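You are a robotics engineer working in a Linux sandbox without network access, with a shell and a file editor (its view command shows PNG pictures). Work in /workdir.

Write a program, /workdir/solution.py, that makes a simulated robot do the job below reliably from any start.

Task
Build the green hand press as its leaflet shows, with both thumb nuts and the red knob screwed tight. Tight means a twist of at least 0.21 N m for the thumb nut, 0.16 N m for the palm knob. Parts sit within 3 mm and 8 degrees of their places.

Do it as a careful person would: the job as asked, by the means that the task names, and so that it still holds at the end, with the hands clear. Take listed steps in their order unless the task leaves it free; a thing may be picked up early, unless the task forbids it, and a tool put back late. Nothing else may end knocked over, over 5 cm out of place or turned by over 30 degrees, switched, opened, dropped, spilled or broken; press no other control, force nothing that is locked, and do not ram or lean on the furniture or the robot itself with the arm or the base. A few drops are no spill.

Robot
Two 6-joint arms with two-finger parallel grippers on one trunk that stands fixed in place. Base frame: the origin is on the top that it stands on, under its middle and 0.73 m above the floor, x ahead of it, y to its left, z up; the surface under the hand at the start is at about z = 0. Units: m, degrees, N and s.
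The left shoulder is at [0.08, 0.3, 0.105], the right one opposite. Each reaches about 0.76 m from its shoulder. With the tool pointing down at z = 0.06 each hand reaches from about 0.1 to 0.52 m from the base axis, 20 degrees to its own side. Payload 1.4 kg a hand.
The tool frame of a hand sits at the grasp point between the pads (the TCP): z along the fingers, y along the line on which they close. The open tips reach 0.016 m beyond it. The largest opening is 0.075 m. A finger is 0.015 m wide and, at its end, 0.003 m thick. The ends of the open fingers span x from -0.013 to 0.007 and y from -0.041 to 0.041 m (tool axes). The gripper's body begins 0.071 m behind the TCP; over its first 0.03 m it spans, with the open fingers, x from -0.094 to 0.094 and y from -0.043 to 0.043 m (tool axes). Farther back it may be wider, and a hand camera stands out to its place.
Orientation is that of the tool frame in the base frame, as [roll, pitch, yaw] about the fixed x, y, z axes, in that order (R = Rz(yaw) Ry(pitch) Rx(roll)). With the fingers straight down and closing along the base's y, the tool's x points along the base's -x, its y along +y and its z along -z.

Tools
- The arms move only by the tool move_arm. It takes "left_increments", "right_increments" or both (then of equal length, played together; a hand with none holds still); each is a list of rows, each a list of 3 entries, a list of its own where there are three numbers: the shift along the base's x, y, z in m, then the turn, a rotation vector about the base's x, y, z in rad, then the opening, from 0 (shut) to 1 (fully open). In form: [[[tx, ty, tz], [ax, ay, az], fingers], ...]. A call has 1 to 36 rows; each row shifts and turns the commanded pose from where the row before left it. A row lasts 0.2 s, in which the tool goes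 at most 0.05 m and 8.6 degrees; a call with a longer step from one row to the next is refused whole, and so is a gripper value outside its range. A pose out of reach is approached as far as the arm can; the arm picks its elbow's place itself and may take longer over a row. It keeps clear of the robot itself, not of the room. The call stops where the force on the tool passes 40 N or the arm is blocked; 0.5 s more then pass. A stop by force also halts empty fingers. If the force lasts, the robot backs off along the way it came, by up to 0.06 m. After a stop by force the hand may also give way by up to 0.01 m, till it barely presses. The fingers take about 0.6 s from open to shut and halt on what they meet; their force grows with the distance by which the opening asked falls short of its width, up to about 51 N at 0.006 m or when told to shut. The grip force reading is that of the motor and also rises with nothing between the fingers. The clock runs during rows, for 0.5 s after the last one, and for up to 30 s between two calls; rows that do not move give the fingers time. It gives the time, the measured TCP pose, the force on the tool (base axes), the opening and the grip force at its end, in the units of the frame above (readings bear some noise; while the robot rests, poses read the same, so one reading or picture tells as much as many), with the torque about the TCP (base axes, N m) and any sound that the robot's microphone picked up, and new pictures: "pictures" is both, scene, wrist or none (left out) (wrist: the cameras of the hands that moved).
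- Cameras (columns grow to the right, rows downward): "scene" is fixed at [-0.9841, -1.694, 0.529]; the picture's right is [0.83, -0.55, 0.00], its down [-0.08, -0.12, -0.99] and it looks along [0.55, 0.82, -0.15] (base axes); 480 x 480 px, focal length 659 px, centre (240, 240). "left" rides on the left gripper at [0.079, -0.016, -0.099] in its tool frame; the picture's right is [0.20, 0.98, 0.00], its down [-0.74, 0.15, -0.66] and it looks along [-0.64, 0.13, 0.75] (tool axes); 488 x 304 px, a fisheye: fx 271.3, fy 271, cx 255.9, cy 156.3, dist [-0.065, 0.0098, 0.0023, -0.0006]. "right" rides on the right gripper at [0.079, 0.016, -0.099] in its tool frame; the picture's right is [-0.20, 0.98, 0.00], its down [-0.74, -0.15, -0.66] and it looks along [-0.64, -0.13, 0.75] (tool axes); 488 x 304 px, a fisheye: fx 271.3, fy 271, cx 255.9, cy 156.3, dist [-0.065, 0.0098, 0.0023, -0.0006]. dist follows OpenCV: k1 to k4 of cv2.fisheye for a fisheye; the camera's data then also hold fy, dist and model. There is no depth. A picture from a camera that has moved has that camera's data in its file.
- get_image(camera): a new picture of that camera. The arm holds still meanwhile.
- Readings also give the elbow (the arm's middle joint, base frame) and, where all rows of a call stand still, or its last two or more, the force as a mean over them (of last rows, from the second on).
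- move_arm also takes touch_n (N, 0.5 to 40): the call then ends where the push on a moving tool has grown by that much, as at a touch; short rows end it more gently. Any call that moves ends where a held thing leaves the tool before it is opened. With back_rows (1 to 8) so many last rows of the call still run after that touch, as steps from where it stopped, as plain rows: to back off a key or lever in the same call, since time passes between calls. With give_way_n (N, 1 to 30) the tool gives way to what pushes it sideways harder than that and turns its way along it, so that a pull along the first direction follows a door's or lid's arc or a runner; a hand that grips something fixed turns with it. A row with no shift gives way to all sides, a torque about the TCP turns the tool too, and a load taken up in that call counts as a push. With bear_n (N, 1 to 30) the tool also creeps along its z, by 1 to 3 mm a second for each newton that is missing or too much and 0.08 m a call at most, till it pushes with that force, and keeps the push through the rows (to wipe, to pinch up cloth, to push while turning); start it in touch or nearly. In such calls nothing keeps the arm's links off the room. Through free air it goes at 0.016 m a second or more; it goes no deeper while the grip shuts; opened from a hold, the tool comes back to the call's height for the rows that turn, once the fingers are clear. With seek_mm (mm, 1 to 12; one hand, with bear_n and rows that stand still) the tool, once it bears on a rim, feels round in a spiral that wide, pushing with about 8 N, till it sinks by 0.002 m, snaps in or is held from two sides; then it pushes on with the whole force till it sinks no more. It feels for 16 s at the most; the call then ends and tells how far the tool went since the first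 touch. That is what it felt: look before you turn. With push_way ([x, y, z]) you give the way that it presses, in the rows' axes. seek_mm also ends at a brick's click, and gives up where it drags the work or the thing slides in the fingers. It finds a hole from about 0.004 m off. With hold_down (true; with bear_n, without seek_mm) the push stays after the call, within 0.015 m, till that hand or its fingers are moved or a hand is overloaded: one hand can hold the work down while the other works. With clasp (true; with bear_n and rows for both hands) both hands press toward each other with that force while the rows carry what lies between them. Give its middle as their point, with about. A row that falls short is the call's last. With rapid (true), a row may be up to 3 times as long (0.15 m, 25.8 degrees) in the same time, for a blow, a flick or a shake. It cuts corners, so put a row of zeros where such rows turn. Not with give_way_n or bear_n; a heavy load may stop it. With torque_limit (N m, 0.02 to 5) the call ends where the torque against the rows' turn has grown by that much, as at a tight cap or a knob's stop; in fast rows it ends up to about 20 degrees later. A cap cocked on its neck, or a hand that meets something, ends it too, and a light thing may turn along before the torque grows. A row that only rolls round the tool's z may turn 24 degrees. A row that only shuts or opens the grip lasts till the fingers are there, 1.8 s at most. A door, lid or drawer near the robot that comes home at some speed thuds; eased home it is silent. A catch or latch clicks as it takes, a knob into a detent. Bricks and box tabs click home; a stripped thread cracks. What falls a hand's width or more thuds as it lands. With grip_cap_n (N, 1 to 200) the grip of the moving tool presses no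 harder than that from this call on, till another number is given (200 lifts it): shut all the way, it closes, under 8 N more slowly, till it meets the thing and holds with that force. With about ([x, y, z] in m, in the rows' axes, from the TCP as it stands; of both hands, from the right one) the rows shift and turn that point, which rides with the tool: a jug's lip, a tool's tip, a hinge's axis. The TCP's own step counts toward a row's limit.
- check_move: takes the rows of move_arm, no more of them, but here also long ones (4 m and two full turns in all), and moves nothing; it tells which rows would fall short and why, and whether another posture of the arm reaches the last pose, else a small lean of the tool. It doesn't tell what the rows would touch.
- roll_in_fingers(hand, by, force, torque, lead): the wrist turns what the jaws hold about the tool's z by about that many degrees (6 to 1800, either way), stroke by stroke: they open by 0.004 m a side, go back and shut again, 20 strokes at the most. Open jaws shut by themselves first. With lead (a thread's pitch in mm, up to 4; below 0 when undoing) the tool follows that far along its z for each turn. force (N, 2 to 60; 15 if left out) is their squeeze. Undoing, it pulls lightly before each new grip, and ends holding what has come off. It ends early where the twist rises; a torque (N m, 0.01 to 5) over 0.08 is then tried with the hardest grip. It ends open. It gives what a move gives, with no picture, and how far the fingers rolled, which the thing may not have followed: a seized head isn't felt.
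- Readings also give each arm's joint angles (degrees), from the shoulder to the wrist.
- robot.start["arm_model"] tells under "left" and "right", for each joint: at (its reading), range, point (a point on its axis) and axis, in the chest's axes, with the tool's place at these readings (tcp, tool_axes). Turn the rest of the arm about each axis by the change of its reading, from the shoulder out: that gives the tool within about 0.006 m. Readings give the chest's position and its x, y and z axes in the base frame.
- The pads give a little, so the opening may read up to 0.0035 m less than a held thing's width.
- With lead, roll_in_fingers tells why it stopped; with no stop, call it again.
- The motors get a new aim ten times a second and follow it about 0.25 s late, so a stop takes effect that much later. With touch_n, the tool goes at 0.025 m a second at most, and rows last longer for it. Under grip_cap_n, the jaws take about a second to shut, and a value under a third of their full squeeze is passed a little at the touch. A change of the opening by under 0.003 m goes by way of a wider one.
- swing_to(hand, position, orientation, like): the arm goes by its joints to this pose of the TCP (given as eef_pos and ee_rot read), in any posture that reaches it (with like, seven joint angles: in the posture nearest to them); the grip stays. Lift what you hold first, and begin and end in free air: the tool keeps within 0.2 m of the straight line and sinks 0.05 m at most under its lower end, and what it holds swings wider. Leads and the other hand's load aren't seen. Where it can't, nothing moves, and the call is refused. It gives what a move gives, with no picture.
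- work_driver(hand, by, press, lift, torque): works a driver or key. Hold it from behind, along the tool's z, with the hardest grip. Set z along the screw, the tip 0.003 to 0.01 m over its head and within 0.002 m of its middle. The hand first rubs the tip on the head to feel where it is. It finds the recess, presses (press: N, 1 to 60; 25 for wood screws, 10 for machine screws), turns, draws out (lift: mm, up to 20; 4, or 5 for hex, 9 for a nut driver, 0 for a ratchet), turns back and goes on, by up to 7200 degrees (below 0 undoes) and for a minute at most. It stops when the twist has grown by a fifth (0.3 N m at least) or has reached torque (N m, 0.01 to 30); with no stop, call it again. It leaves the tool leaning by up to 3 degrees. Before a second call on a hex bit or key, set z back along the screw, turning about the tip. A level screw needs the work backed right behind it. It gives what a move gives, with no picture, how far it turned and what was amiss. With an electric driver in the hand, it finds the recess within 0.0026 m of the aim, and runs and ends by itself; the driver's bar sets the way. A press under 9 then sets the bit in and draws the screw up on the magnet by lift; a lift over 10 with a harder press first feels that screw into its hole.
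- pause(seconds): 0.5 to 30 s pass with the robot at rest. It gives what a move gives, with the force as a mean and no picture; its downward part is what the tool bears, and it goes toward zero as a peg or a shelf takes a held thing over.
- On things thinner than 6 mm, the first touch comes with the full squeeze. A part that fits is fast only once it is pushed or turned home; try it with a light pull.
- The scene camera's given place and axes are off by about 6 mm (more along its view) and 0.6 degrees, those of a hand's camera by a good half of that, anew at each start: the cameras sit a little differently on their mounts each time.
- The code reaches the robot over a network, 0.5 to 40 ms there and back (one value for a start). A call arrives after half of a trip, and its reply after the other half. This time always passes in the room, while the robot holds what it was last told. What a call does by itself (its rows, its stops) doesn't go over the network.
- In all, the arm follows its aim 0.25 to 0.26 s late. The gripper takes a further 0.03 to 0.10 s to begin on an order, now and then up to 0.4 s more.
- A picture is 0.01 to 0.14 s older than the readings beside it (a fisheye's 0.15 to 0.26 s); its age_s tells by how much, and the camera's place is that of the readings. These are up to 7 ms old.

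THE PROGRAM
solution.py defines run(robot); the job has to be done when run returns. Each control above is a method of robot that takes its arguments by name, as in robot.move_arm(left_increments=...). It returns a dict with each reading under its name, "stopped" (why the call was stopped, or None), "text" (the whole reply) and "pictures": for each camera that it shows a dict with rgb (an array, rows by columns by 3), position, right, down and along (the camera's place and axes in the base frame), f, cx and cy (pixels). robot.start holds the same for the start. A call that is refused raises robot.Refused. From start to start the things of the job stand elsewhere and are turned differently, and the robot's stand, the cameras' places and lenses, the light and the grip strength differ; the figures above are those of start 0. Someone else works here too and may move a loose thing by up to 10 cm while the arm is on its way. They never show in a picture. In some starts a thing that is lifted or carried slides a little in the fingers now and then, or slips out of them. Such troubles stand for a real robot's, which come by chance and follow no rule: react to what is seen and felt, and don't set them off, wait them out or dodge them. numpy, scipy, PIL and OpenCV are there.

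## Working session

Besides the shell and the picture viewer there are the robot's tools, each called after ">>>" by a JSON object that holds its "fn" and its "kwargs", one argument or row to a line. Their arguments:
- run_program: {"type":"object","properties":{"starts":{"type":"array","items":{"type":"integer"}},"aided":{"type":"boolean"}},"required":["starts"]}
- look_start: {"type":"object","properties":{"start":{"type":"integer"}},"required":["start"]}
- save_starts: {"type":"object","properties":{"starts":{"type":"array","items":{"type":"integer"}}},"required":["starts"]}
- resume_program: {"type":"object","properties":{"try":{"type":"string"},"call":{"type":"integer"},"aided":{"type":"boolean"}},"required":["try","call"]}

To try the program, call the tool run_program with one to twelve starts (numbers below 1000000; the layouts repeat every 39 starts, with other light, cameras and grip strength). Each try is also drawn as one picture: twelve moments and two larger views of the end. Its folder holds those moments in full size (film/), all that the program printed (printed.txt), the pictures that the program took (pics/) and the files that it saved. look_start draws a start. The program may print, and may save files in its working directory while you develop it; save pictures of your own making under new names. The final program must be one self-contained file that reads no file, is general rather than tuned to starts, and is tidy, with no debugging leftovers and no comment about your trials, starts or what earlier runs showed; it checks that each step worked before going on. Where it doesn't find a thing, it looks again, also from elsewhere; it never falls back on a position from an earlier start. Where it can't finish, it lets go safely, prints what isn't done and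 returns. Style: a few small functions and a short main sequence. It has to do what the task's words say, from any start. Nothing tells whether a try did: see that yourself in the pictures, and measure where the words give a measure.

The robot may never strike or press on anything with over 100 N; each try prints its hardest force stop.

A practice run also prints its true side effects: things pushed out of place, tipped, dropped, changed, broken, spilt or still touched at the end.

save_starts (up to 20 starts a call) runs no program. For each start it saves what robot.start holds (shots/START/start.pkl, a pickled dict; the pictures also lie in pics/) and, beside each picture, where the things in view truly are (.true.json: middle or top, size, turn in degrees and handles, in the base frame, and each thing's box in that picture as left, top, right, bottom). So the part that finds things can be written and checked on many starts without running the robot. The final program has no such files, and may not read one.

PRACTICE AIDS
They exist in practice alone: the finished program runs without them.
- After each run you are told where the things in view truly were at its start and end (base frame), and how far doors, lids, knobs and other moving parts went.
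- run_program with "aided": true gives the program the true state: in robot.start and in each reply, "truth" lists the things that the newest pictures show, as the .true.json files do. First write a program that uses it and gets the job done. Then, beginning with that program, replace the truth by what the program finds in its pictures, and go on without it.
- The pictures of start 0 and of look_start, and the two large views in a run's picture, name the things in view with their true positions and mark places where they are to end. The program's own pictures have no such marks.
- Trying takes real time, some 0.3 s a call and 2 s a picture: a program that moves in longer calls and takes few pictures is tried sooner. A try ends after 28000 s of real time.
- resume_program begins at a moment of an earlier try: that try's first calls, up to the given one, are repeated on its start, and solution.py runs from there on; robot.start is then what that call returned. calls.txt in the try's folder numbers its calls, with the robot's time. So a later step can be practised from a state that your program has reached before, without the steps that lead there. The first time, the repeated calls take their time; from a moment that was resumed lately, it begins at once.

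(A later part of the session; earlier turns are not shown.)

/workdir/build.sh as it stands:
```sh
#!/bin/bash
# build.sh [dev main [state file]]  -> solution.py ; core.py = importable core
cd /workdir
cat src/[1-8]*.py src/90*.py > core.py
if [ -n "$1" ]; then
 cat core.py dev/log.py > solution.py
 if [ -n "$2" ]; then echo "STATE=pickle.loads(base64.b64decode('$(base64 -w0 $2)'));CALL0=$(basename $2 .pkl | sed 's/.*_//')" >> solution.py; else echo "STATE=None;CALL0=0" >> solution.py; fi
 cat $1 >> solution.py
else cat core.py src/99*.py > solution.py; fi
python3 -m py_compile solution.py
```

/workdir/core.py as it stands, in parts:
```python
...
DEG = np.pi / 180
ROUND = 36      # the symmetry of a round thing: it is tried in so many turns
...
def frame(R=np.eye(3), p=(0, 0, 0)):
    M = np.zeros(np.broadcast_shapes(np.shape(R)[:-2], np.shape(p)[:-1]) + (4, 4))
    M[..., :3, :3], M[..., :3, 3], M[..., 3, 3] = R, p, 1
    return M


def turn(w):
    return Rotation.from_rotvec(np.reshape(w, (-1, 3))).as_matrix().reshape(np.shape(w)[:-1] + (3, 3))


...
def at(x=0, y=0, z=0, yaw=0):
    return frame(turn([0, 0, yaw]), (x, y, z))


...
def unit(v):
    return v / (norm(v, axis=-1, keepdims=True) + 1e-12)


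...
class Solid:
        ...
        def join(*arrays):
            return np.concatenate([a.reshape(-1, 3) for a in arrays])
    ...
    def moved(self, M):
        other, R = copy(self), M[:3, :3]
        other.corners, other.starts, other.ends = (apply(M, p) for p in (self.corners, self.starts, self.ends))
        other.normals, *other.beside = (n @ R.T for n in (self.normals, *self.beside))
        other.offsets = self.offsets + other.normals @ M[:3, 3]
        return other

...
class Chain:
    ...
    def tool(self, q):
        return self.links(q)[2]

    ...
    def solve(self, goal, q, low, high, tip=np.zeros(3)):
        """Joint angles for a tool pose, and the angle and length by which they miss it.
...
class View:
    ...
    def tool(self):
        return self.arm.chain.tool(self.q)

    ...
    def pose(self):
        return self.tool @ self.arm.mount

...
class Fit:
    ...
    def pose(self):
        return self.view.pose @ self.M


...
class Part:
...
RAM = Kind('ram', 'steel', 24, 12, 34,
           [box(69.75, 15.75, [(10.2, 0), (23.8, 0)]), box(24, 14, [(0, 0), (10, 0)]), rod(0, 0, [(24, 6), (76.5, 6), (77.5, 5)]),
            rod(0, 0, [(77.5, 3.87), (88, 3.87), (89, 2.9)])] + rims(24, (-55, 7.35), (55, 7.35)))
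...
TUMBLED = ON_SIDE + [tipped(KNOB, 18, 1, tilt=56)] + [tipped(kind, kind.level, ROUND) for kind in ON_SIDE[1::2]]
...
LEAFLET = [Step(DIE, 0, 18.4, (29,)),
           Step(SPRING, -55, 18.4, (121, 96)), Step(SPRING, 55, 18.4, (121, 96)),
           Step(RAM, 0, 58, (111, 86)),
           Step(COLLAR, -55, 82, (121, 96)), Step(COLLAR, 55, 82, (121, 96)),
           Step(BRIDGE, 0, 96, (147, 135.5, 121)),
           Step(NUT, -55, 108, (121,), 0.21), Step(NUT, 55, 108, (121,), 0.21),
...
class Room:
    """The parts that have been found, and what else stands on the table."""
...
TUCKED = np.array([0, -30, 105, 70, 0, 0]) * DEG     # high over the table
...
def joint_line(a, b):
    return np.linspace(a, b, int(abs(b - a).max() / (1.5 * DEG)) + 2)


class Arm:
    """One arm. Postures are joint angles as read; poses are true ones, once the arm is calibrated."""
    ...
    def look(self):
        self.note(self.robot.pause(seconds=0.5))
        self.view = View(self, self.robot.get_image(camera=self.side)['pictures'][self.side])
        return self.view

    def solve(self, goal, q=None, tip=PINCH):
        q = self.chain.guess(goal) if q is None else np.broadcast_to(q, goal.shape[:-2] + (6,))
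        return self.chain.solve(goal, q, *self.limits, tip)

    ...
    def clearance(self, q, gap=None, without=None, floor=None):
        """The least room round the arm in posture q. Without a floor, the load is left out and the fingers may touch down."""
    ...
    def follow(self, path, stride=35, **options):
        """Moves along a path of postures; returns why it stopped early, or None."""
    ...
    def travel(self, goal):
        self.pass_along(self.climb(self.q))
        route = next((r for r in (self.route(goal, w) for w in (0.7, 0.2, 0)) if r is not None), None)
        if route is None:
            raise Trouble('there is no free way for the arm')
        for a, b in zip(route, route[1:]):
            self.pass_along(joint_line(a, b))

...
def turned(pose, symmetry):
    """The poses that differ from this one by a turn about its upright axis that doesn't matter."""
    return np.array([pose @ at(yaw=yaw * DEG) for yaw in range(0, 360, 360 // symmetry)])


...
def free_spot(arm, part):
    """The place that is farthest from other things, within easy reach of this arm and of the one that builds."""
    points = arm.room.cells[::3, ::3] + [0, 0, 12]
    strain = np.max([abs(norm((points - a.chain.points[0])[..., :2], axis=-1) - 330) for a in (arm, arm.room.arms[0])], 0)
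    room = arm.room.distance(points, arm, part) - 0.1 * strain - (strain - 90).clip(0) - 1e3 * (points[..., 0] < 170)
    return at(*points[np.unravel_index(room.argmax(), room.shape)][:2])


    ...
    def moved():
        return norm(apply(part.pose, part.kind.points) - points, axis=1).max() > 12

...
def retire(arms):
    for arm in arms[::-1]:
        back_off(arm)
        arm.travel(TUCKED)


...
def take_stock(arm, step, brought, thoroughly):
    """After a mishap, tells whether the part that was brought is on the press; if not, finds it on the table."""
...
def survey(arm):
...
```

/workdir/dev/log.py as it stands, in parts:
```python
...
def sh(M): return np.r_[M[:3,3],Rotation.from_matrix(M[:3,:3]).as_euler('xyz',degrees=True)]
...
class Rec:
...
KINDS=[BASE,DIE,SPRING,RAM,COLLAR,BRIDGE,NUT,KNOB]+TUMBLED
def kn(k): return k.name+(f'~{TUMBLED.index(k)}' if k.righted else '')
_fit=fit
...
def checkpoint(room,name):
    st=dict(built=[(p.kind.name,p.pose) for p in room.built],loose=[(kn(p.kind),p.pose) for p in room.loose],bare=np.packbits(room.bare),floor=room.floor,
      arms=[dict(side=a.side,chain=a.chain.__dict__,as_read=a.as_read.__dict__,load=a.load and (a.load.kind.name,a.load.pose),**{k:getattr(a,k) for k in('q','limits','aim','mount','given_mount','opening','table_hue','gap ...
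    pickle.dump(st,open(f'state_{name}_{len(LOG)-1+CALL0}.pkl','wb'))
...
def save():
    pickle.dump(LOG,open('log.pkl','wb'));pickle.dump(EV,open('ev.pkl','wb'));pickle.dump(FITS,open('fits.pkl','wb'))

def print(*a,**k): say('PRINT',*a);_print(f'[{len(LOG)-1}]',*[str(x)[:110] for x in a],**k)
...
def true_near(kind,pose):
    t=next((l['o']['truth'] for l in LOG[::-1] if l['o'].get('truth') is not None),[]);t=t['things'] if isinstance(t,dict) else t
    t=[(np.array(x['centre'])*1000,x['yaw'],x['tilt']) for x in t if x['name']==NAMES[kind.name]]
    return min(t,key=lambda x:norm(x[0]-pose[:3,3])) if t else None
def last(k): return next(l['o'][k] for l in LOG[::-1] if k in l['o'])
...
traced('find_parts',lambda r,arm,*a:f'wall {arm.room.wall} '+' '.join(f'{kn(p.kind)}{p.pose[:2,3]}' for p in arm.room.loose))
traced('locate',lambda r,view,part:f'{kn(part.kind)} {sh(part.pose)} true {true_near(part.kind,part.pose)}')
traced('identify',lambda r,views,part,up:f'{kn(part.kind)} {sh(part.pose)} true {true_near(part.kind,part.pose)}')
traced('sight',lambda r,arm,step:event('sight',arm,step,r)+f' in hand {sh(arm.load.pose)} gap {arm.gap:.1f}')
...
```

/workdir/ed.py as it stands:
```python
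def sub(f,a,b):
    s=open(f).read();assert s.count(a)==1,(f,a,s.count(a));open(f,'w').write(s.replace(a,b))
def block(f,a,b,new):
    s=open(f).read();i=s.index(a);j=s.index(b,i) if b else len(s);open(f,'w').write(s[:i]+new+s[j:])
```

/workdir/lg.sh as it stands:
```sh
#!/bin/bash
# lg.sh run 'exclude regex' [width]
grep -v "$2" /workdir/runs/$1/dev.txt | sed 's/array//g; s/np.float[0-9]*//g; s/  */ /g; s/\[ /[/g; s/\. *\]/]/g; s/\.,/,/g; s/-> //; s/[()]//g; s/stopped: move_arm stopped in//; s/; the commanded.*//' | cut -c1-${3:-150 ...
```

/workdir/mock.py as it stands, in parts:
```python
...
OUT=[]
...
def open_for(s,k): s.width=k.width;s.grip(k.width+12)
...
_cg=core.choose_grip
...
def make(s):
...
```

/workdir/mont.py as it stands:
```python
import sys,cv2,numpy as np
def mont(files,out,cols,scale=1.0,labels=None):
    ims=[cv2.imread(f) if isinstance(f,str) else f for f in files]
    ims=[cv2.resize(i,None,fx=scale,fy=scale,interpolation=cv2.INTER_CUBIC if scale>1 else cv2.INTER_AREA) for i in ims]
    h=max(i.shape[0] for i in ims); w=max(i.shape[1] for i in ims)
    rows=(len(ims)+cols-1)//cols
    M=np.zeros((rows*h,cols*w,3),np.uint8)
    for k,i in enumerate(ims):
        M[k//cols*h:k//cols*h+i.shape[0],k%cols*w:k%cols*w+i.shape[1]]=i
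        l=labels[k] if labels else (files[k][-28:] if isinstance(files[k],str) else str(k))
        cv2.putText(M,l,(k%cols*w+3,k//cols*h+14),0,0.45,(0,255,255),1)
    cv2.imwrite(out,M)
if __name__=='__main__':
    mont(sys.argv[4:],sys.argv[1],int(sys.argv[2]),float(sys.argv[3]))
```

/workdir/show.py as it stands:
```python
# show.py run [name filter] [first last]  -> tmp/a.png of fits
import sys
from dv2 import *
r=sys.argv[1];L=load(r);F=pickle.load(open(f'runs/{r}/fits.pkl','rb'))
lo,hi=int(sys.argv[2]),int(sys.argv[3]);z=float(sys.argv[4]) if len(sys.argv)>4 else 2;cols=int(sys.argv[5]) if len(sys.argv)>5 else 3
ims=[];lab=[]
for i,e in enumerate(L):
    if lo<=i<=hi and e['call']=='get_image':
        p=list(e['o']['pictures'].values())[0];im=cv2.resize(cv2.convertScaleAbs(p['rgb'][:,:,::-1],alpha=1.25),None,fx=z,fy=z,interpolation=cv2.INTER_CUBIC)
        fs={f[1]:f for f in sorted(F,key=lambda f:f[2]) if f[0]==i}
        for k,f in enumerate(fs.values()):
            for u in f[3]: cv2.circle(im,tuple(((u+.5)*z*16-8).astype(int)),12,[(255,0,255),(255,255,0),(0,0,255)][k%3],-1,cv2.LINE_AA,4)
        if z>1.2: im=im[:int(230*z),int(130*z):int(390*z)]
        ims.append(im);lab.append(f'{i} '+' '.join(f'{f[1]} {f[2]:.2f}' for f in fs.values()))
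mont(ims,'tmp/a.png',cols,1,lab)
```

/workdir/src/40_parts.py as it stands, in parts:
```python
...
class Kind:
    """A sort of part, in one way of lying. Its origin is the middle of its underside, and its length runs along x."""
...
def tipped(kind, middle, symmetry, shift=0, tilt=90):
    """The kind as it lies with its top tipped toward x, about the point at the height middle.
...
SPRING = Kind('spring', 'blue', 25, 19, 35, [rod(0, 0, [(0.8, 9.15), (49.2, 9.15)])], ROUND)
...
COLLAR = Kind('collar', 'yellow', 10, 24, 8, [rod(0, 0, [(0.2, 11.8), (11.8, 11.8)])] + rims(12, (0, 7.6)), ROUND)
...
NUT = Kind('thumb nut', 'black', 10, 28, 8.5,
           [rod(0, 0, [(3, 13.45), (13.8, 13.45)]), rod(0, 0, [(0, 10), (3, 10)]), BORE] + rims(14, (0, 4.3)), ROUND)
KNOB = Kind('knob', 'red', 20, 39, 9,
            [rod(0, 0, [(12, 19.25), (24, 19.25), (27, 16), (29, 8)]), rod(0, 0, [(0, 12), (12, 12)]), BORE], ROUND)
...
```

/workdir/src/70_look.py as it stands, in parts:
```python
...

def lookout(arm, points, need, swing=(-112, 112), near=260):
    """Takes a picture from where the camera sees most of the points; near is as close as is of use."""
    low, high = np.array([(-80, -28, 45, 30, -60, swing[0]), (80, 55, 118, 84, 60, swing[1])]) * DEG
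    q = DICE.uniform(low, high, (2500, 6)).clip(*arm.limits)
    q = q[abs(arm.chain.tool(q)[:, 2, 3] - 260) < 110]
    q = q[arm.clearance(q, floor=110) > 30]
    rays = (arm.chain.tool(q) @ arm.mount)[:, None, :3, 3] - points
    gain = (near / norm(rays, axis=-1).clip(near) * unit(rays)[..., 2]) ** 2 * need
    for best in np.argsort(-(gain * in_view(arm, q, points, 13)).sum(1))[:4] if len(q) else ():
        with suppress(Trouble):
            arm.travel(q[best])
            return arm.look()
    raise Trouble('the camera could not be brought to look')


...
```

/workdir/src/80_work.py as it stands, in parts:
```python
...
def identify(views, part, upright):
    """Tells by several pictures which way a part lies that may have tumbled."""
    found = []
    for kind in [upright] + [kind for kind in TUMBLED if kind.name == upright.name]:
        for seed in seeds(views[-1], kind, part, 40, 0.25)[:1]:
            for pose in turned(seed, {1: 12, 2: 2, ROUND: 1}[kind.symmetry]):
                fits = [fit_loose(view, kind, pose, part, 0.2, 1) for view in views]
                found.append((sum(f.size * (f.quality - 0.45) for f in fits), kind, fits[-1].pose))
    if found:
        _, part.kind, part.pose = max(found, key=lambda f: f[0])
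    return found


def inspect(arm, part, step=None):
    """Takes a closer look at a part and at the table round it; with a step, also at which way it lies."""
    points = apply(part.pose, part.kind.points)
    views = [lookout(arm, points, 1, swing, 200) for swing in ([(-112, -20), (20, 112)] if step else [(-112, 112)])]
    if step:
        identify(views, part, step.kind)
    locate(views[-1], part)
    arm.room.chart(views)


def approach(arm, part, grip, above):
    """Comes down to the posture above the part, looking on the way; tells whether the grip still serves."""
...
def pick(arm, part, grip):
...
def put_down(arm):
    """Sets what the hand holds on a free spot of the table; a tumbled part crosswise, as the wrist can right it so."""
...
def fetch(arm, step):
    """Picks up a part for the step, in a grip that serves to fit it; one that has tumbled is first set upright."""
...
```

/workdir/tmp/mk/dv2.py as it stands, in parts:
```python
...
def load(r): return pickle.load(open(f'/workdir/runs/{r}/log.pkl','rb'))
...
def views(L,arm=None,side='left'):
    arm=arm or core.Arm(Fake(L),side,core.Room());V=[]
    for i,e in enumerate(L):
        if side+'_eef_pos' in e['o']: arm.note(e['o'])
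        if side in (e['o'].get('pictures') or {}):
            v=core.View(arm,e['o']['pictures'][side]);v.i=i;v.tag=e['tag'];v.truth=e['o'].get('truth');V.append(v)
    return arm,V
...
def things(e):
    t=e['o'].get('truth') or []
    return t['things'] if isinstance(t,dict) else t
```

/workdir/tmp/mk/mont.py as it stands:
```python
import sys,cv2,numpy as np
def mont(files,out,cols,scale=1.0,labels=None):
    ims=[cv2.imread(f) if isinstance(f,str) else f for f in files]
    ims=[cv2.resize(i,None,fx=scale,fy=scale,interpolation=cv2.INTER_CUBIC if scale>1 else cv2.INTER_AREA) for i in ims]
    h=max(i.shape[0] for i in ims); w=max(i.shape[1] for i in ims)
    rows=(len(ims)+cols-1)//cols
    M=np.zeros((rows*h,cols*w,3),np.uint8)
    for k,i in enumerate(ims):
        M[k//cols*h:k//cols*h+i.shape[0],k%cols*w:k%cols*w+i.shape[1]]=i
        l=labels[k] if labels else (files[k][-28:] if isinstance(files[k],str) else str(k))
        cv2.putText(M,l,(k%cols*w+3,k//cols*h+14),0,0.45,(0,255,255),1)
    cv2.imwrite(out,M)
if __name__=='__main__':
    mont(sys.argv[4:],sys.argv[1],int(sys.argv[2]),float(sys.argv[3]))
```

```bash
cd /workdir; export OMP_NUM_THREADS=1; python3 - <<'E'
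from ed import *
LK,W='src/70_look.py','src/80_work.py'
sub(LK,'''def lookout(arm, points, need, swing=(-112, 112), near=260):
    """Takes a picture from where the camera sees most of the points; near is as close as is of use."""''','''def lookout(arm, points, need, swing=(-112, 112), near=260, side=(0, 0, 1)):
    """Takes a picture from where the camera sees most of the points, best from that side; near is as close as is of use."""''')
sub(LK,"unit(rays)[..., 2]) ** 2","(unit(rays) @ side)) ** 2")
block(W,"    views = [lookout(arm, points, 1, swing, 200)","    if step:\n        identify","""    views = [lookout(arm, points, 1, near=300, side=(-0.5, y, 0.6)) for y in (-0.6, 0.6) if step]
    views.append(lookout(arm, points, 1, near=200))
""")
sub(W,"    return found\n\n\ndef inspect","    return found\n\n\ndef inspect")
D='dev/log.py'
sub(D,"f'{kn(part.kind)} {sh(part.pose)} true {true_near(part.kind,part.pose)}')\ntraced('sight'","f'{kn(part.kind)} {sh(part.pose)} true {true_near(part.kind,part.pose)} { {kn(k):round(max(q for q,j,p in r if j is k)) for _,k,_ in r} } {[unit(v.pose[:3,3]-part.pose[:3,3]).round(1) for v in views]}')\ntraced('sight'")
E
cat > dev/m4.py <<'E'

TWIN=[];_cg=choose_grip
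def choose_grip(arm,part,step=None):
    if any(norm(part.pose[:2,3]-t)<15 for t in TWIN): return -9,None,None,-5
    return _cg(arm,part,step)
def run(robot):
    robot=Rec(robot);seed=int(abs(robot.start['left_eef_pos'][1])*1e4+robot.start['left_force'][1]*10);rng=np.random.default_rng(seed)
    try:
        room=Room();arm,right=Arm(robot,'left',room),Arm(robot,'right',room)
        right.follow(joint_line(right.q,TUCKED))
        survey(arm);checkpoint(room,0);t0=last('clock')
        for n,(k,tilt) in enumerate([(9,rng.uniform(60,75)),(7,rng.uniform(60,80)),(3,50),(4,75),(9,15),(7,15),(1,30),(9,15)]):
            step=LEAFLET[k];kind=step.kind;arm.tried=[];TWIN.clear();room.dropped.clear()
            if last('clock')>t0+1000: break
            try:
                parts=[p for p in room.loose if p.kind is kind]
                if not parts: continue
                merit,grip,above,_,part=max([(*choose_grip(arm,p),p) for p in parts],key=lambda o:o[0])
                arm.open_for(kind)
                if merit<0 or not approach(arm,part,grip,above): continue
                pick(arm,part,grip);TWIN.extend(p.pose[:2,3].copy() for p in room.loose if p.kind.name==kind.name)
                spot=free_spot(arm,None);g=inv(arm.load.pose)
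                spots=turned(spot,ROUND)@at(z=90 if tilt<20 else 62 if kind is RAM else 45)@frame(turn([0,-tilt*DEG,0]))
                q,lean,miss=arm.solve(np.r_[spots@g,spots@frame(turn([0,2*tilt*DEG,0]))@g]);ok=np.nonzero((lean<.1)&(miss<2)&(arm.clearance(q,floor=5)>3))[0]
                if not len(ok): print('no drop pose');put_down(arm);continue
                arm.travel(q[rng.choice(ok)]);arm.load=None;arm.open_for(kind);robot.pause(seconds=1.5);room.dropped.add(kind.name);print('DROP',kind.name);checkpoint(room,f'd{n}')
                t1=last('clock')
                for attempt in range(1,5):
                    try:
                        take_stock(arm,step,False,attempt%3==0);fetch(arm,step);arm.look();t=true_near(kind,arm.tool@arm.load.pose)
                        print('GOT',kind.name,t and t[2],round(last('clock')-t1));put_down(arm);break
                    except Trouble as e: print(e)
            except Trouble as e: print(e);retire(room.arms)
        retire(room.arms)
    except Exception: traceback.print_exc(limit=-3)
    finally: save()
E
./build.sh dev/m4.py; cat > mk4.py <<'E'
from mock import *
def kn(k): return k.name[-4:]+(f'~{TUMBLED.index(k)}' if k.righted else '')
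core.inspect=lambda a,p,s=0:None
for s in map(int,sys.argv[1:]):
  for n,kind in enumerate(TUMBLED):
    room=make(s);left=room.arms[0];OUT.clear();step=[x for x in LEAFLET if x.kind.name==kind.name][0]
    ps=[p for p in room.loose if p.kind.name==kind.name];[room.loose.remove(p) for p in ps]
    room.loose.append(Part(kind,ps[0].pose@at(yaw=n*2.+s)));left.q=TUCKED.copy();left.aim=left.as_read.tool(left.q)
    try: fetch(left,step)
    except Trouble as e: OUT.append(str(e))
    print(s,kn(kind),ps[0].pose[:2,3].round(),' '.join(OUT),flush=True)
E
timeout 500 python3 mk4.py 3 9 12; grep -c . tmp/mock8.txt; grep '!!' tmp/mock8.txt
```

```text
3 ram~0 [455. 293.] ram12/10> ram12/-25 ram12/5
3 knob~1 [ 293. -115.] knob11/45r knob12/5
3 llar~2 [277. 167.] llar8/50r llar11/0
3  nut~3 [426. 164.]  nut4/45r  nut12/0
3 ring~4 [258. 424.] ring12/35 ring9/-5
3 knob~5 [ 293. -115.] knob12/25 knob12/5
3 knob~6 [ 293. -115.] knob12/45 knob7/45 knob12/5
3  nut~7 [426. 164.]  nut8/45  nut4/45  nut12/0
9 ram~0 [417. 220.] ram3/30 ram12/5
9 knob~1 [127.  31.] knob12/0> knob12/-35 knob12/0
9 llar~2 [192. 130.] llar2/45 llar11/0
9  nut~3 [265. 260.]  nut12/0>  nut7/-35  nut12/0
9 ring~4 [392. 365.] ring12/35 ring9/-5
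9 knob~5 [127.  31.] knob12/-10 knob12/0
9 knob~6 [127.  31.] knob12/45r knob6/45 knob12/0
9  nut~7 [265. 260.]  nut9/45  nut12/0>  nut7/-35  nut12/0
12 ram~0 [373. 314.] ram12/0> ram6/35 ram12/0
12 knob~1 [169. 259.] Rknob-2/50> knob6/-30 knob12/0
12 llar~2 [301. -30.] llar12/-5> llar3/45 llar11/0
12  nut~3 [226.  23.]  nut12/0>  nut12/0>  nut12/0>  nut12/10>  nut12/-15>  nut12/0>  nut12/5r>  nut12/0> no good grip on the thumb nut
12 ring~4 [408. -17.] ring12/40 ring9/-5
12 knob~5 [169. 259.] knob2/-10r> knob12/-10 knob12/10
12 knob~6 [169. 259.] knob8/-30 knob8/-30r knob12/0
12  nut~7 [226.  23.]  nut5/50  nut12/0>  nut12/0>  nut12/10>  nut12/0>  nut12/0>  nut12/-10>  nut12/35r> no good grip on the thumb nut
34
24 die7/20 ring9/-5 !!no spring was found[] ram12/0 llar6/0 !!no collar was found[] idge11/0  nut7/0 stroke210/0  nut7/0 stroke210/0 knob12/5 stroke210/0 41s
30 !!no die was found[] ring9/-5 ring9/-10 ram12/5 llar6/0 blind llar6/0 idge12/15  nut7/0 stroke210/0  nut7/0 stroke210/0 knob12/10 stroke210/0 45s
34 die7/20 ring9/-5 ring9/-5 ram12/15 blind i llar6/0 !!no collar was found[] idge12/0  nut7/0 stroke210/0 blind i  nut5/0r stroke210/0 !!no knob was found[] 36s
```

```bash
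cd /workdir; export OMP_NUM_THREADS=1; python3 - <<'E'
from ed import *
P='src/40_parts.py'
block(P,'def tipped','BASE = Kind','''def tipped(kind, middle, symmetry, back, shift=0, tilt=90):
    """The kind as it lies with its top tipped toward x, about the point at the height middle.

    The wrist has to turn it back by so many degrees; its weight does the rest.
    """
    def axes(degrees):
        return turn([0, degrees * DEG, 0]) @ turn([0, 0, 90 * DEG * (kind is RAM)])
    height = -min(((s.corners - [0, 0, middle]) @ axes(tilt)[2]).min() for s in kind.solids)
    lying, righted = (frame(axes(degrees), [0, 0, height]) @ at(z=-middle) for degrees in (tilt, back))
    return Kind(kind.name, kind.colour, height, kind.width, height - 1, [s.moved(lying) for s in kind.solids],
                symmetry, (shift,), Part(kind, righted))


''')
block(P,'ON_SIDE = ','\n\n@dataclass(eq=False)\nclass Step','''KNOB_ON_SIDE, NUT_ON_SIDE = tipped(KNOB, 18, 1, 70), tipped(NUT, 8.5, 1, 60, 1)
ON_SIDE = [tipped(RAM, 17, 1, 72, 23), KNOB_ON_SIDE, tipped(COLLAR, 6, 2, 55, 2), NUT_ON_SIDE, tipped(SPRING, 25, 2, 83, 16)]
TUMBLED = ON_SIDE + [tipped(KNOB, 18, 1, 50, tilt=57), tipped(KNOB_ON_SIDE, 19.25, ROUND, 82), tipped(NUT_ON_SIDE, 13.45, ROUND, 80)]
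''')
E
./build.sh dev/m4.py; timeout 550 python3 mk4.py 12 7 16
```

```text
12 ram~0 [373. 314.] ram12/0> ram12/-20 ram12/0
12 knob~1 [169. 259.] Rknob-2/50> knob12/-25 knob12/0
12 llar~2 [301. -30.] llar10/-10 llar11/0
12  nut~3 [226.  23.]  nut10/-15  nut12/0
12 ring~4 [408. -17.] ring12/40 ring9/-5
12 knob~5 [169. 259.] knob2/-10r> knob12/-5 knob12/10
12 knob~6 [169. 259.] knob4/-30 knob12/-25 knob12/0
12  nut~7 [226.  23.]  nut5/50  nut7/35  nut12/0
7 ram~0 [155. 362.] ram11/-15 ram12/5
7 knob~1 [246. 199.] knob12/35 knob12/5
7 llar~2 [236. 363.] llar12/-15 llar11/0
7  nut~3 [491. 357.]  nut1/0>  nut9/30  nut12/0
7 ring~4 [450. 231.] ring12/35 ring9/-5
7 knob~5 [246. 199.] knob12/-5 knob12/5
7 knob~6 [246. 199.] knob10/45 knob12/-25r knob12/5
7  nut~7 [491. 357.]  nut9/45  nut9/30  nut12/0
16 ram~0 [464. 427.] ram12/0> ram12/-20 ram12/0
16 knob~1 [201. 212.] knob12/-15> knob9/35 knob12/0
16 llar~2 [425.  77.] llar12/30 llar11/0
16  nut~3 [214. 366.]  nut11/-15  nut12/0
16 ring~4 [298. 198.] ring12/35 ring9/-5
16 knob~5 [201. 212.] knob12/15 knob12/0
16 knob~6 [201. 212.] knob8/45 knob9/35 knob12/0
16  nut~7 [214. 366.]  nut7/45  nut10/30  nut12/0
```

>>> {"fn": "run_program", "kwargs": {
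  "starts": [3,7,9,16],
  "aided": true
}}

```text
start 3: the program ran to its end; ended at 1042 s after 551 calls; force stops 0; side effects: none; picture: runs/036_start3/film.png
truly, at the start (base frame, m): brass die middle [0.411, 0.416, 0.008], turned -171.0 degrees; press ram middle [0.455, 0.293, 0.045], turned -108.0 degrees; press bridge middle [0.467, 0.009, 0.006], turned 69.0 degrees; return spring middle [0.258, 0.424, 0.025], turned -34.0 degrees; stop collar middle [0.277, 0.167, 0.006], turned 154.0 degrees; return spring middle [0.247, 0.296, 0.025], turned 141.0 degrees; stop collar middle [0.157, 0.193, 0.006], turned -45.0 degrees; thumb nut middle [0.426, 0.164, 0.007], turned 12.0 degrees; thumb nut middle [0.294, 0.028, 0.007], turned -142.0 degrees; palm knob middle [0.293, -0.115, 0.015], turned 149.0 degrees; separator drum middle [0.455, -0.254, 0.031], turned -86.0 degrees; orange rotor middle [0.273, -0.262, 0.013], turned -70.0 degrees; rotor nut middle [0.243, -0.357, 0.007], turned 90.0 degrees; catch cup middle [0.468, -0.482, 0.028], turned 90.0 degrees; gate rest middle [0.238, -0.452, 0.007], turned 0.0 degrees; hand press leaflet middle [0.626, 0.162, 0.133], turned -93.0 degrees
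truly, at the end (base frame, m): brass die middle [0.411, 0.416, 0.008], turned -171.0 degrees; press ram middle [0.312, 0.355, 0.045], turned -150.0 degrees; press bridge middle [0.467, 0.009, 0.006], turned 69.0 degrees; return spring middle [0.258, 0.424, 0.025], turned -34.0 degrees; stop collar middle [0.277, 0.167, 0.006], turned 154.0 degrees; return spring middle [0.22, 0.275, 0.009], turned 125.0 degrees; stop collar middle [0.263, -0.051, 0.006], turned -85.0 degrees; thumb nut middle [0.19, 0.085, 0.007], turned -19.0 degrees; thumb nut middle [0.341, 0.025, 0.007], turned 35.0 degrees; palm knob middle [0.174, -0.02, 0.015], turned -24.0 degrees; orange rotor middle [0.273, -0.262, 0.013], turned -70.0 degrees; rotor nut middle [0.243, -0.357, 0.007], turned 90.0 degrees; gate rest middle [0.238, -0.452, 0.007], turned 0.0 degrees; separator drum middle [0.455, -0.254, 0.031], turned -86.0 degrees; catch cup middle [0.468, -0.482, 0.028], turned 90.0 degrees; feed hopper middle [0.398, -0.587, 0.023], turned 90.0 degrees
[65] no drop pose
[88] no drop pose
[117] DROP ram
[158] GOT ram 1 88
[179] no drop pose
[205] DROP knob
[281] GOT knob 0 144
[307] DROP thumb nut
[412] GOT thumb nut 0 204
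[426] the spring is not where it was seen
[446] DROP knob
[490] GOT knob 0 90
[491] there is no free way for the arm
[541] GOT knob 0 194

start 7: the program ran to its end; ended at 1156 s after 604 calls; force stops 0; side effects: none; picture: runs/036_start7/film.png
truly, at the start (base frame, m): brass die middle [0.23, 0.089, 0.008], turned -78.0 degrees; press ram middle [0.155, 0.362, 0.045], turned -85.0 degrees; press bridge middle [0.444, -0.059, 0.006], turned 36.0 degrees; return spring middle [0.45, 0.231, 0.025], turned 141.0 degrees; stop collar middle [0.236, 0.363, 0.006], turned 94.0 degrees; return spring middle [0.403, 0.294, 0.025], turned -103.0 degrees; stop collar middle [0.45, 0.143, 0.006], turned -69.0 degrees; thumb nut middle [0.491, 0.357, 0.007], turned 57.0 degrees; thumb nut middle [0.354, 0.075, 0.007], turned -157.0 degrees; palm knob middle [0.246, 0.199, 0.015], turned 45.0 degrees; separator drum middle [0.455, -0.254, 0.031], turned -86.0 degrees; orange rotor middle [0.273, -0.262, 0.013], turned -70.0 degrees; rotor nut middle [0.243, -0.357, 0.007], turned 90.0 degrees; catch cup middle [0.468, -0.482, 0.028], turned 90.0 degrees; hand press leaflet middle [0.624, 0.184, 0.133], turned -90.0 degrees; gate rest middle [0.238, -0.452, 0.007], turned 0.0 degrees
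truly, at the end (base frame, m): brass die middle [0.23, 0.089, 0.008], turned -78.0 degrees; press ram middle [0.281, -0.034, 0.045], turned 41.0 degrees; press bridge middle [0.444, -0.059, 0.006], turned 36.0 degrees; return spring middle [0.325, 0.339, 0.025], turned 26.0 degrees; stop collar middle [0.279, 0.413, 0.006], turned 75.0 degrees; return spring middle [0.403, 0.294, 0.025], turned -103.0 degrees; stop collar middle [0.45, 0.143, 0.006], turned -69.0 degrees; thumb nut middle [0.491, 0.357, 0.007], turned 57.0 degrees; thumb nut middle [0.384, 0.399, 0.007], turned -149.0 degrees; palm knob middle [0.179, -0.019, 0.015], turned 110.0 degrees; orange rotor middle [0.273, -0.262, 0.013], turned -70.0 degrees; rotor nut middle [0.243, -0.357, 0.007], turned 90.0 degrees; gate rest middle [0.238, -0.452, 0.007], turned 0.0 degrees; separator drum middle [0.455, -0.254, 0.031], turned -86.0 degrees; catch cup middle [0.468, -0.482, 0.028], turned 90.0 degrees; feed hopper middle [0.398, -0.587, 0.023], turned 90.0 degrees
[69] DROP knob
[151] GOT knob 0 151
[178] DROP thumb nut
[219] GOT thumb nut 0 77
[247] DROP ram
[274] the ram is not where it was seen
[319] GOT ram 0 172
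[340] no drop pose
[368] DROP knob
[416] GOT knob 1 96
[447] DROP thumb nut
[490] GOT thumb nut 1 86
[516] DROP spring
[594] GOT spring 0 146

start 9: the program ran to its end; ended at 1256 s after 647 calls; force stops 0; side effects: none; picture: runs/036_start9/film.png
truly, at the start (base frame, m): brass die middle [0.116, 0.122, 0.008], turned -142.0 degrees; press ram middle [0.417, 0.22, 0.045], turned 63.0 degrees; press bridge middle [0.373, -0.02, 0.006], turned -101.0 degrees; return spring middle [0.392, 0.365, 0.025], turned 146.0 degrees; stop collar middle [0.192, 0.13, 0.006], turned 6.0 degrees; return spring middle [0.239, 0.106, 0.025], turned 109.0 degrees; thumb nut middle [0.265, 0.26, 0.007], turned 116.0 degrees; thumb nut middle [0.437, 0.049, 0.007], turned 88.0 degrees; palm knob middle [0.127, 0.031, 0.015], turned 14.0 degrees; separator drum middle [0.405, -0.304, 0.031], turned -86.0 degrees; orange rotor middle [0.223, -0.312, 0.013], turned -70.0 degrees; hand press leaflet middle [0.582, 0.138, 0.133], turned -90.0 degrees; spring separator leaflet middle [0.582, -0.472, 0.133], turned -90.0 degrees; catch cup middle [0.418, -0.532, 0.028], turned 90.0 degrees; rotor nut middle [0.193, -0.407, 0.007], turned 90.0 degrees; gate rest middle [0.188, -0.502, 0.007], turned 0.0 degrees
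truly, at the end (base frame, m): brass die middle [0.116, 0.122, 0.008], turned -142.0 degrees; press ram middle [0.274, -0.031, 0.045], turned 60.0 degrees; press bridge middle [0.373, -0.02, 0.006], turned -101.0 degrees; return spring middle [0.387, 0.368, 0.025], turned -116.0 degrees; stop collar middle [0.175, 0.047, 0.006], turned -23.0 degrees; return spring middle [0.239, 0.106, 0.025], turned 109.0 degrees; thumb nut middle [0.296, 0.326, 0.007], turned 134.0 degrees; thumb nut middle [0.416, 0.278, 0.007], turned -164.0 degrees; palm knob middle [0.414, 0.191, 0.015], turned -134.0 degrees; orange rotor middle [0.223, -0.312, 0.013], turned -70.0 degrees; separator drum middle [0.405, -0.304, 0.031], turned -86.0 degrees; rotor nut middle [0.193, -0.407, 0.007], turned 90.0 degrees; gate rest middle [0.188, -0.502, 0.007], turned 0.0 degrees; catch cup middle [0.418, -0.532, 0.028], turned 90.0 degrees; hand press leaflet middle [0.582, 0.138, 0.133], turned -90.0 degrees; spring separator leaflet middle [0.582, -0.472, 0.133], turned -90.0 degrees
[88] no drop pose
[112] no drop pose
[137] DROP ram
[182] GOT ram 1 99
[204] no drop pose
[232] DROP knob
[335] GOT knob 0 212
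[362] DROP thumb nut
[405] GOT thumb nut 0 76
[431] DROP spring
[506] GOT spring 1 131
[532] DROP knob
[637] GOT knob 0 221

start 16: the program ran to its end; ended at 1185 s after 626 calls; force stops 0; side effects: none; picture: runs/036_start16/film.png
truly, at the start (base frame, m): brass die middle [0.359, -0.006, 0.008], turned 117.0 degrees; press ram middle [0.464, 0.427, 0.045], turned -78.0 degrees; press bridge middle [0.45, 0.184, 0.006], turned -128.0 degrees; return spring middle [0.298, 0.198, 0.025], turned -129.0 degrees; stop collar middle [0.425, 0.077, 0.006], turned -42.0 degrees; return spring middle [0.301, 0.334, 0.025], turned -97.0 degrees; stop collar middle [0.354, 0.431, 0.006], turned 28.0 degrees; thumb nut middle [0.214, 0.366, 0.007], turned -135.0 degrees; thumb nut middle [0.426, 0.281, 0.007], turned -10.0 degrees; palm knob middle [0.201, 0.212, 0.015], turned 161.0 degrees; separator drum middle [0.455, -0.204, 0.031], turned -86.0 degrees; catch cup middle [0.468, -0.432, 0.028], turned 90.0 degrees; orange rotor middle [0.273, -0.212, 0.013], turned -70.0 degrees; rotor nut middle [0.243, -0.307, 0.007], turned 90.0 degrees; gate rest middle [0.238, -0.402, 0.007], turned 0.0 degrees; hand press leaflet middle [0.629, 0.225, 0.133], turned -89.0 degrees
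truly, at the end (base frame, m): brass die middle [0.359, -0.006, 0.008], turned 117.0 degrees; press ram middle [0.255, 0.461, 0.045], turned -130.0 degrees; press bridge middle [0.45, 0.184, 0.006], turned -128.0 degrees; return spring middle [0.298, 0.198, 0.025], turned -129.0 degrees; stop collar middle [0.425, 0.077, 0.006], turned -42.0 degrees; return spring middle [0.308, 0.085, 0.025], turned 103.0 degrees; stop collar middle [0.403, 0.43, 0.006], turned 19.0 degrees; thumb nut middle [0.213, 0.365, 0.007], turned -134.0 degrees; thumb nut middle [0.204, 0.104, 0.007], turned -92.0 degrees; palm knob middle [0.172, -0.018, 0.015], turned -14.0 degrees; rotor nut middle [0.243, -0.307, 0.007], turned 90.0 degrees; orange rotor middle [0.273, -0.212, 0.013], turned -70.0 degrees; gate rest middle [0.238, -0.402, 0.007], turned 0.0 degrees; separator drum middle [0.455, -0.204, 0.031], turned -86.0 degrees; catch cup middle [0.468, -0.432, 0.028], turned 90.0 degrees; feed hopper middle [0.398, -0.537, 0.023], turned 90.0 degrees
[67] DROP knob
[141] GOT knob 0 145
[168] DROP thumb nut
[212] GOT thumb nut 0 86
[240] DROP ram
[280] GOT ram 1 83
[304] no drop pose
[330] DROP knob
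[382] GOT knob 0 104
[408] DROP thumb nut
[512] GOT thumb nut 0 210
[543] DROP spring
[616] GOT spring 0 134
```

```bash
cd /workdir; export OMP_NUM_THREADS=1; for s in 3 7 9 16; do echo == $s; ./lg.sh 036_start$s 'zzz' 400 | grep 'identify' | sed 's/identify //; s/\[\[.*//; s/thumb //g' | awk '{print}' | sed -E 's/ \[[-0-9. ]+\] true \[[-0-9, ]+\], [-0-9.]+,/ true/' | tr '\n' ';' | cut -c1-1500; echo; done; python3 - <<'E'
from dv2 import *
L=load('036_start3');prev=None
for i,e in enumerate(L):
    for x in things(e):
        if x['name']=='return spring' and abs(x['centre'][1]-.29)<.05:
            s=(x['centre'],x['tilt'])
            if s!=prev: print(i,s);prev=s
            lasti=i
E
```

```text
== 3
[144] ram true 0 {'ram': 273, 'ram~0': -91} ;[232] knob~5 true 56 {'knob': 15, 'knob~1': -6, 'knob~5': 38, 'knob~6': -34} ;[264] knob true 0 {'knob': 34, 'knob~1': -5, 'knob~5': 21, 'knob~6': -41} ;[334] nut~7 true 180 {'nut': 46, 'nut~3': -4, 'nut~7': 72} ;[365] nut~3 true 90 {'nut': -14, 'nut~3': 57, 'nut~7': -39} ;[396] nut true 0 {'nut': 49, 'nut~3': -1, 'nut~7': 1} ;[473] knob true 0 {'knob': 31, 'knob~1': -3, 'knob~5': 23, 'knob~6': -18} ;[526] knob true 0 {'knob': 37, 'knob~1': 5, 'knob~5': 17, 'knob~6': -27} ;

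== 7
[96] knob~5 true 56 {'knob': 8, 'knob~1': -6, 'knob~5': 40, 'knob~6': -43} ;[127] knob true 0 {'knob': 35, 'knob~1': -3, 'knob~5': 31, 'knob~6': -28} ;[204] nut true 0 {'nut': 44, 'nut~3': 4, 'nut~7': 4} ;[274] ram~0 true 0 {'ram~0': -124} ;[305] ram true 0 {'ram': 280, 'ram~0': -166} ;[401] knob true 0 {'knob': 34, 'knob~1': 5, 'knob~5': 21, 'knob~6': -36} ;[475] nut true 0 {'nut': 42, 'nut~3': -9, 'nut~7': 1} ;[546] spring~4 true 90 {'spring': -18, 'spring~4': 29} ;[578] spring true 0 {'spring': 56, 'spring~4': -16} ;

== 9
[168] ram true 0 {'ram': 195, 'ram~0': -148} ;[258] knob~6 true 180 {'knob': 10, 'knob~1': -4, 'knob~5': 14, 'knob~6': 54} ;[289] knob~1 true 90 {'knob': -3, 'knob~1': 62, 'knob~5': 4, 'knob~6': -28} ;[320] knob true 0 {'knob': 43, 'knob~1': 13, 'knob~5': 17, 'knob~6': -24} ;[389] nut true 0 {'nut': 46, 'nut~3': 0, 'nut~7': 4} ;[458] spring~4 true 90 {'spring': -18, 'spring~4': 27} ;[491] spring true 0 {'spring': 45, 'spring~4': -29} ;[557] knob~6 true 180 {'knob': 10, 'knob~1': -8, 'knob~5': 9, 'knob~6': 71} ;[589] knob~1 true 92 {'knob': 7, 'knob~1': 54, 'knob~5': 1, 'knob~6': -29} ;[621] knob true 0 {'knob': 31, 'knob~1': -1, 'knob~5': 21, 'knob~6': -27} ;

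== 16
[92] knob~5 true 56 {'knob': 7, 'knob~1': -13, 'knob~5': 58, 'knob~6': -21} ;[125] knob true 0 {'knob': 43, 'knob~1': 3, 'knob~5': 26, 'knob~6': -21} ;[196] nut true 0 {'nut': 55, 'nut~3': -2, 'nut~7': 8} ;[266] ram true 0 {'ram': 259, 'ram~0': -71} ;[366] knob true 0 {'knob': 34, 'knob~1': -10, 'knob~5': 18, 'knob~6': -44} ;[435] nut~7 true 180 {'nut': 47, 'nut~3': 3, 'nut~7': 72} ;[466] nut~3 true 90 {'nut': -4, 'nut~3': 42, 'nut~7': -33} ;[496] nut true 0 {'nut': 56, 'nut~3': -8, 'nut~7': 13} ;[570] spring~4 true 90 {'spring': -21, 'spring~4': 48} ;[600] spring true 0 {'spring': 51, 'spring~4': -15} ;

0 ([0.247, 0.296, 0.025], 0)
115 ([0.246, 0.295, 0.025], 0)
116 ([0.22, 0.275, 0.009], 90)
```

```bash
cd /workdir; export OMP_NUM_THREADS=1; ./lg.sh 036_start7 'fit \|settle' 260 | awk -F'[][]' '$2>=247 && $2<=276' | cut -c1-260; python3 show.py 036_start7 265 274 1 3
```

```text
[247] PRINT DROP ram
[247] take_stock ram 460.8
[247] retire 460.8
[264] find_parts wall 502.5 bridge[440. -60] die[230. 90] collar[237.5 365] collar[447.5 142.5] spring[402.5 292.5] spring[450. 230] knob[175. -80] thumb nut[490. 355] thumb nut[370. 400] ram~0[527.5 37.5]
[265] choose_grip ram~0 [527.5 37.5] merit -0.5 pitch 45 at [15.22 0. 21.11] q [-33.86 35.71 76.27 26.45 24.45 29.59] direct False
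[265] inspect ram ram 510.3
[274] identify ram~0 [529.76 19.9 0.09 -0.01 0.01 -21.56] true [284, -31, 45], 41.0, 0 {'ram~0': -124} [[-0.5, -0.4, 0.7], [-0.5, 0.5, 0.7], [-0.3, 0.3, 0.9]]
[274] PRINT the ram is not where it was seen
[274] take_stock ram 531.4
[274] retire 531.4
```

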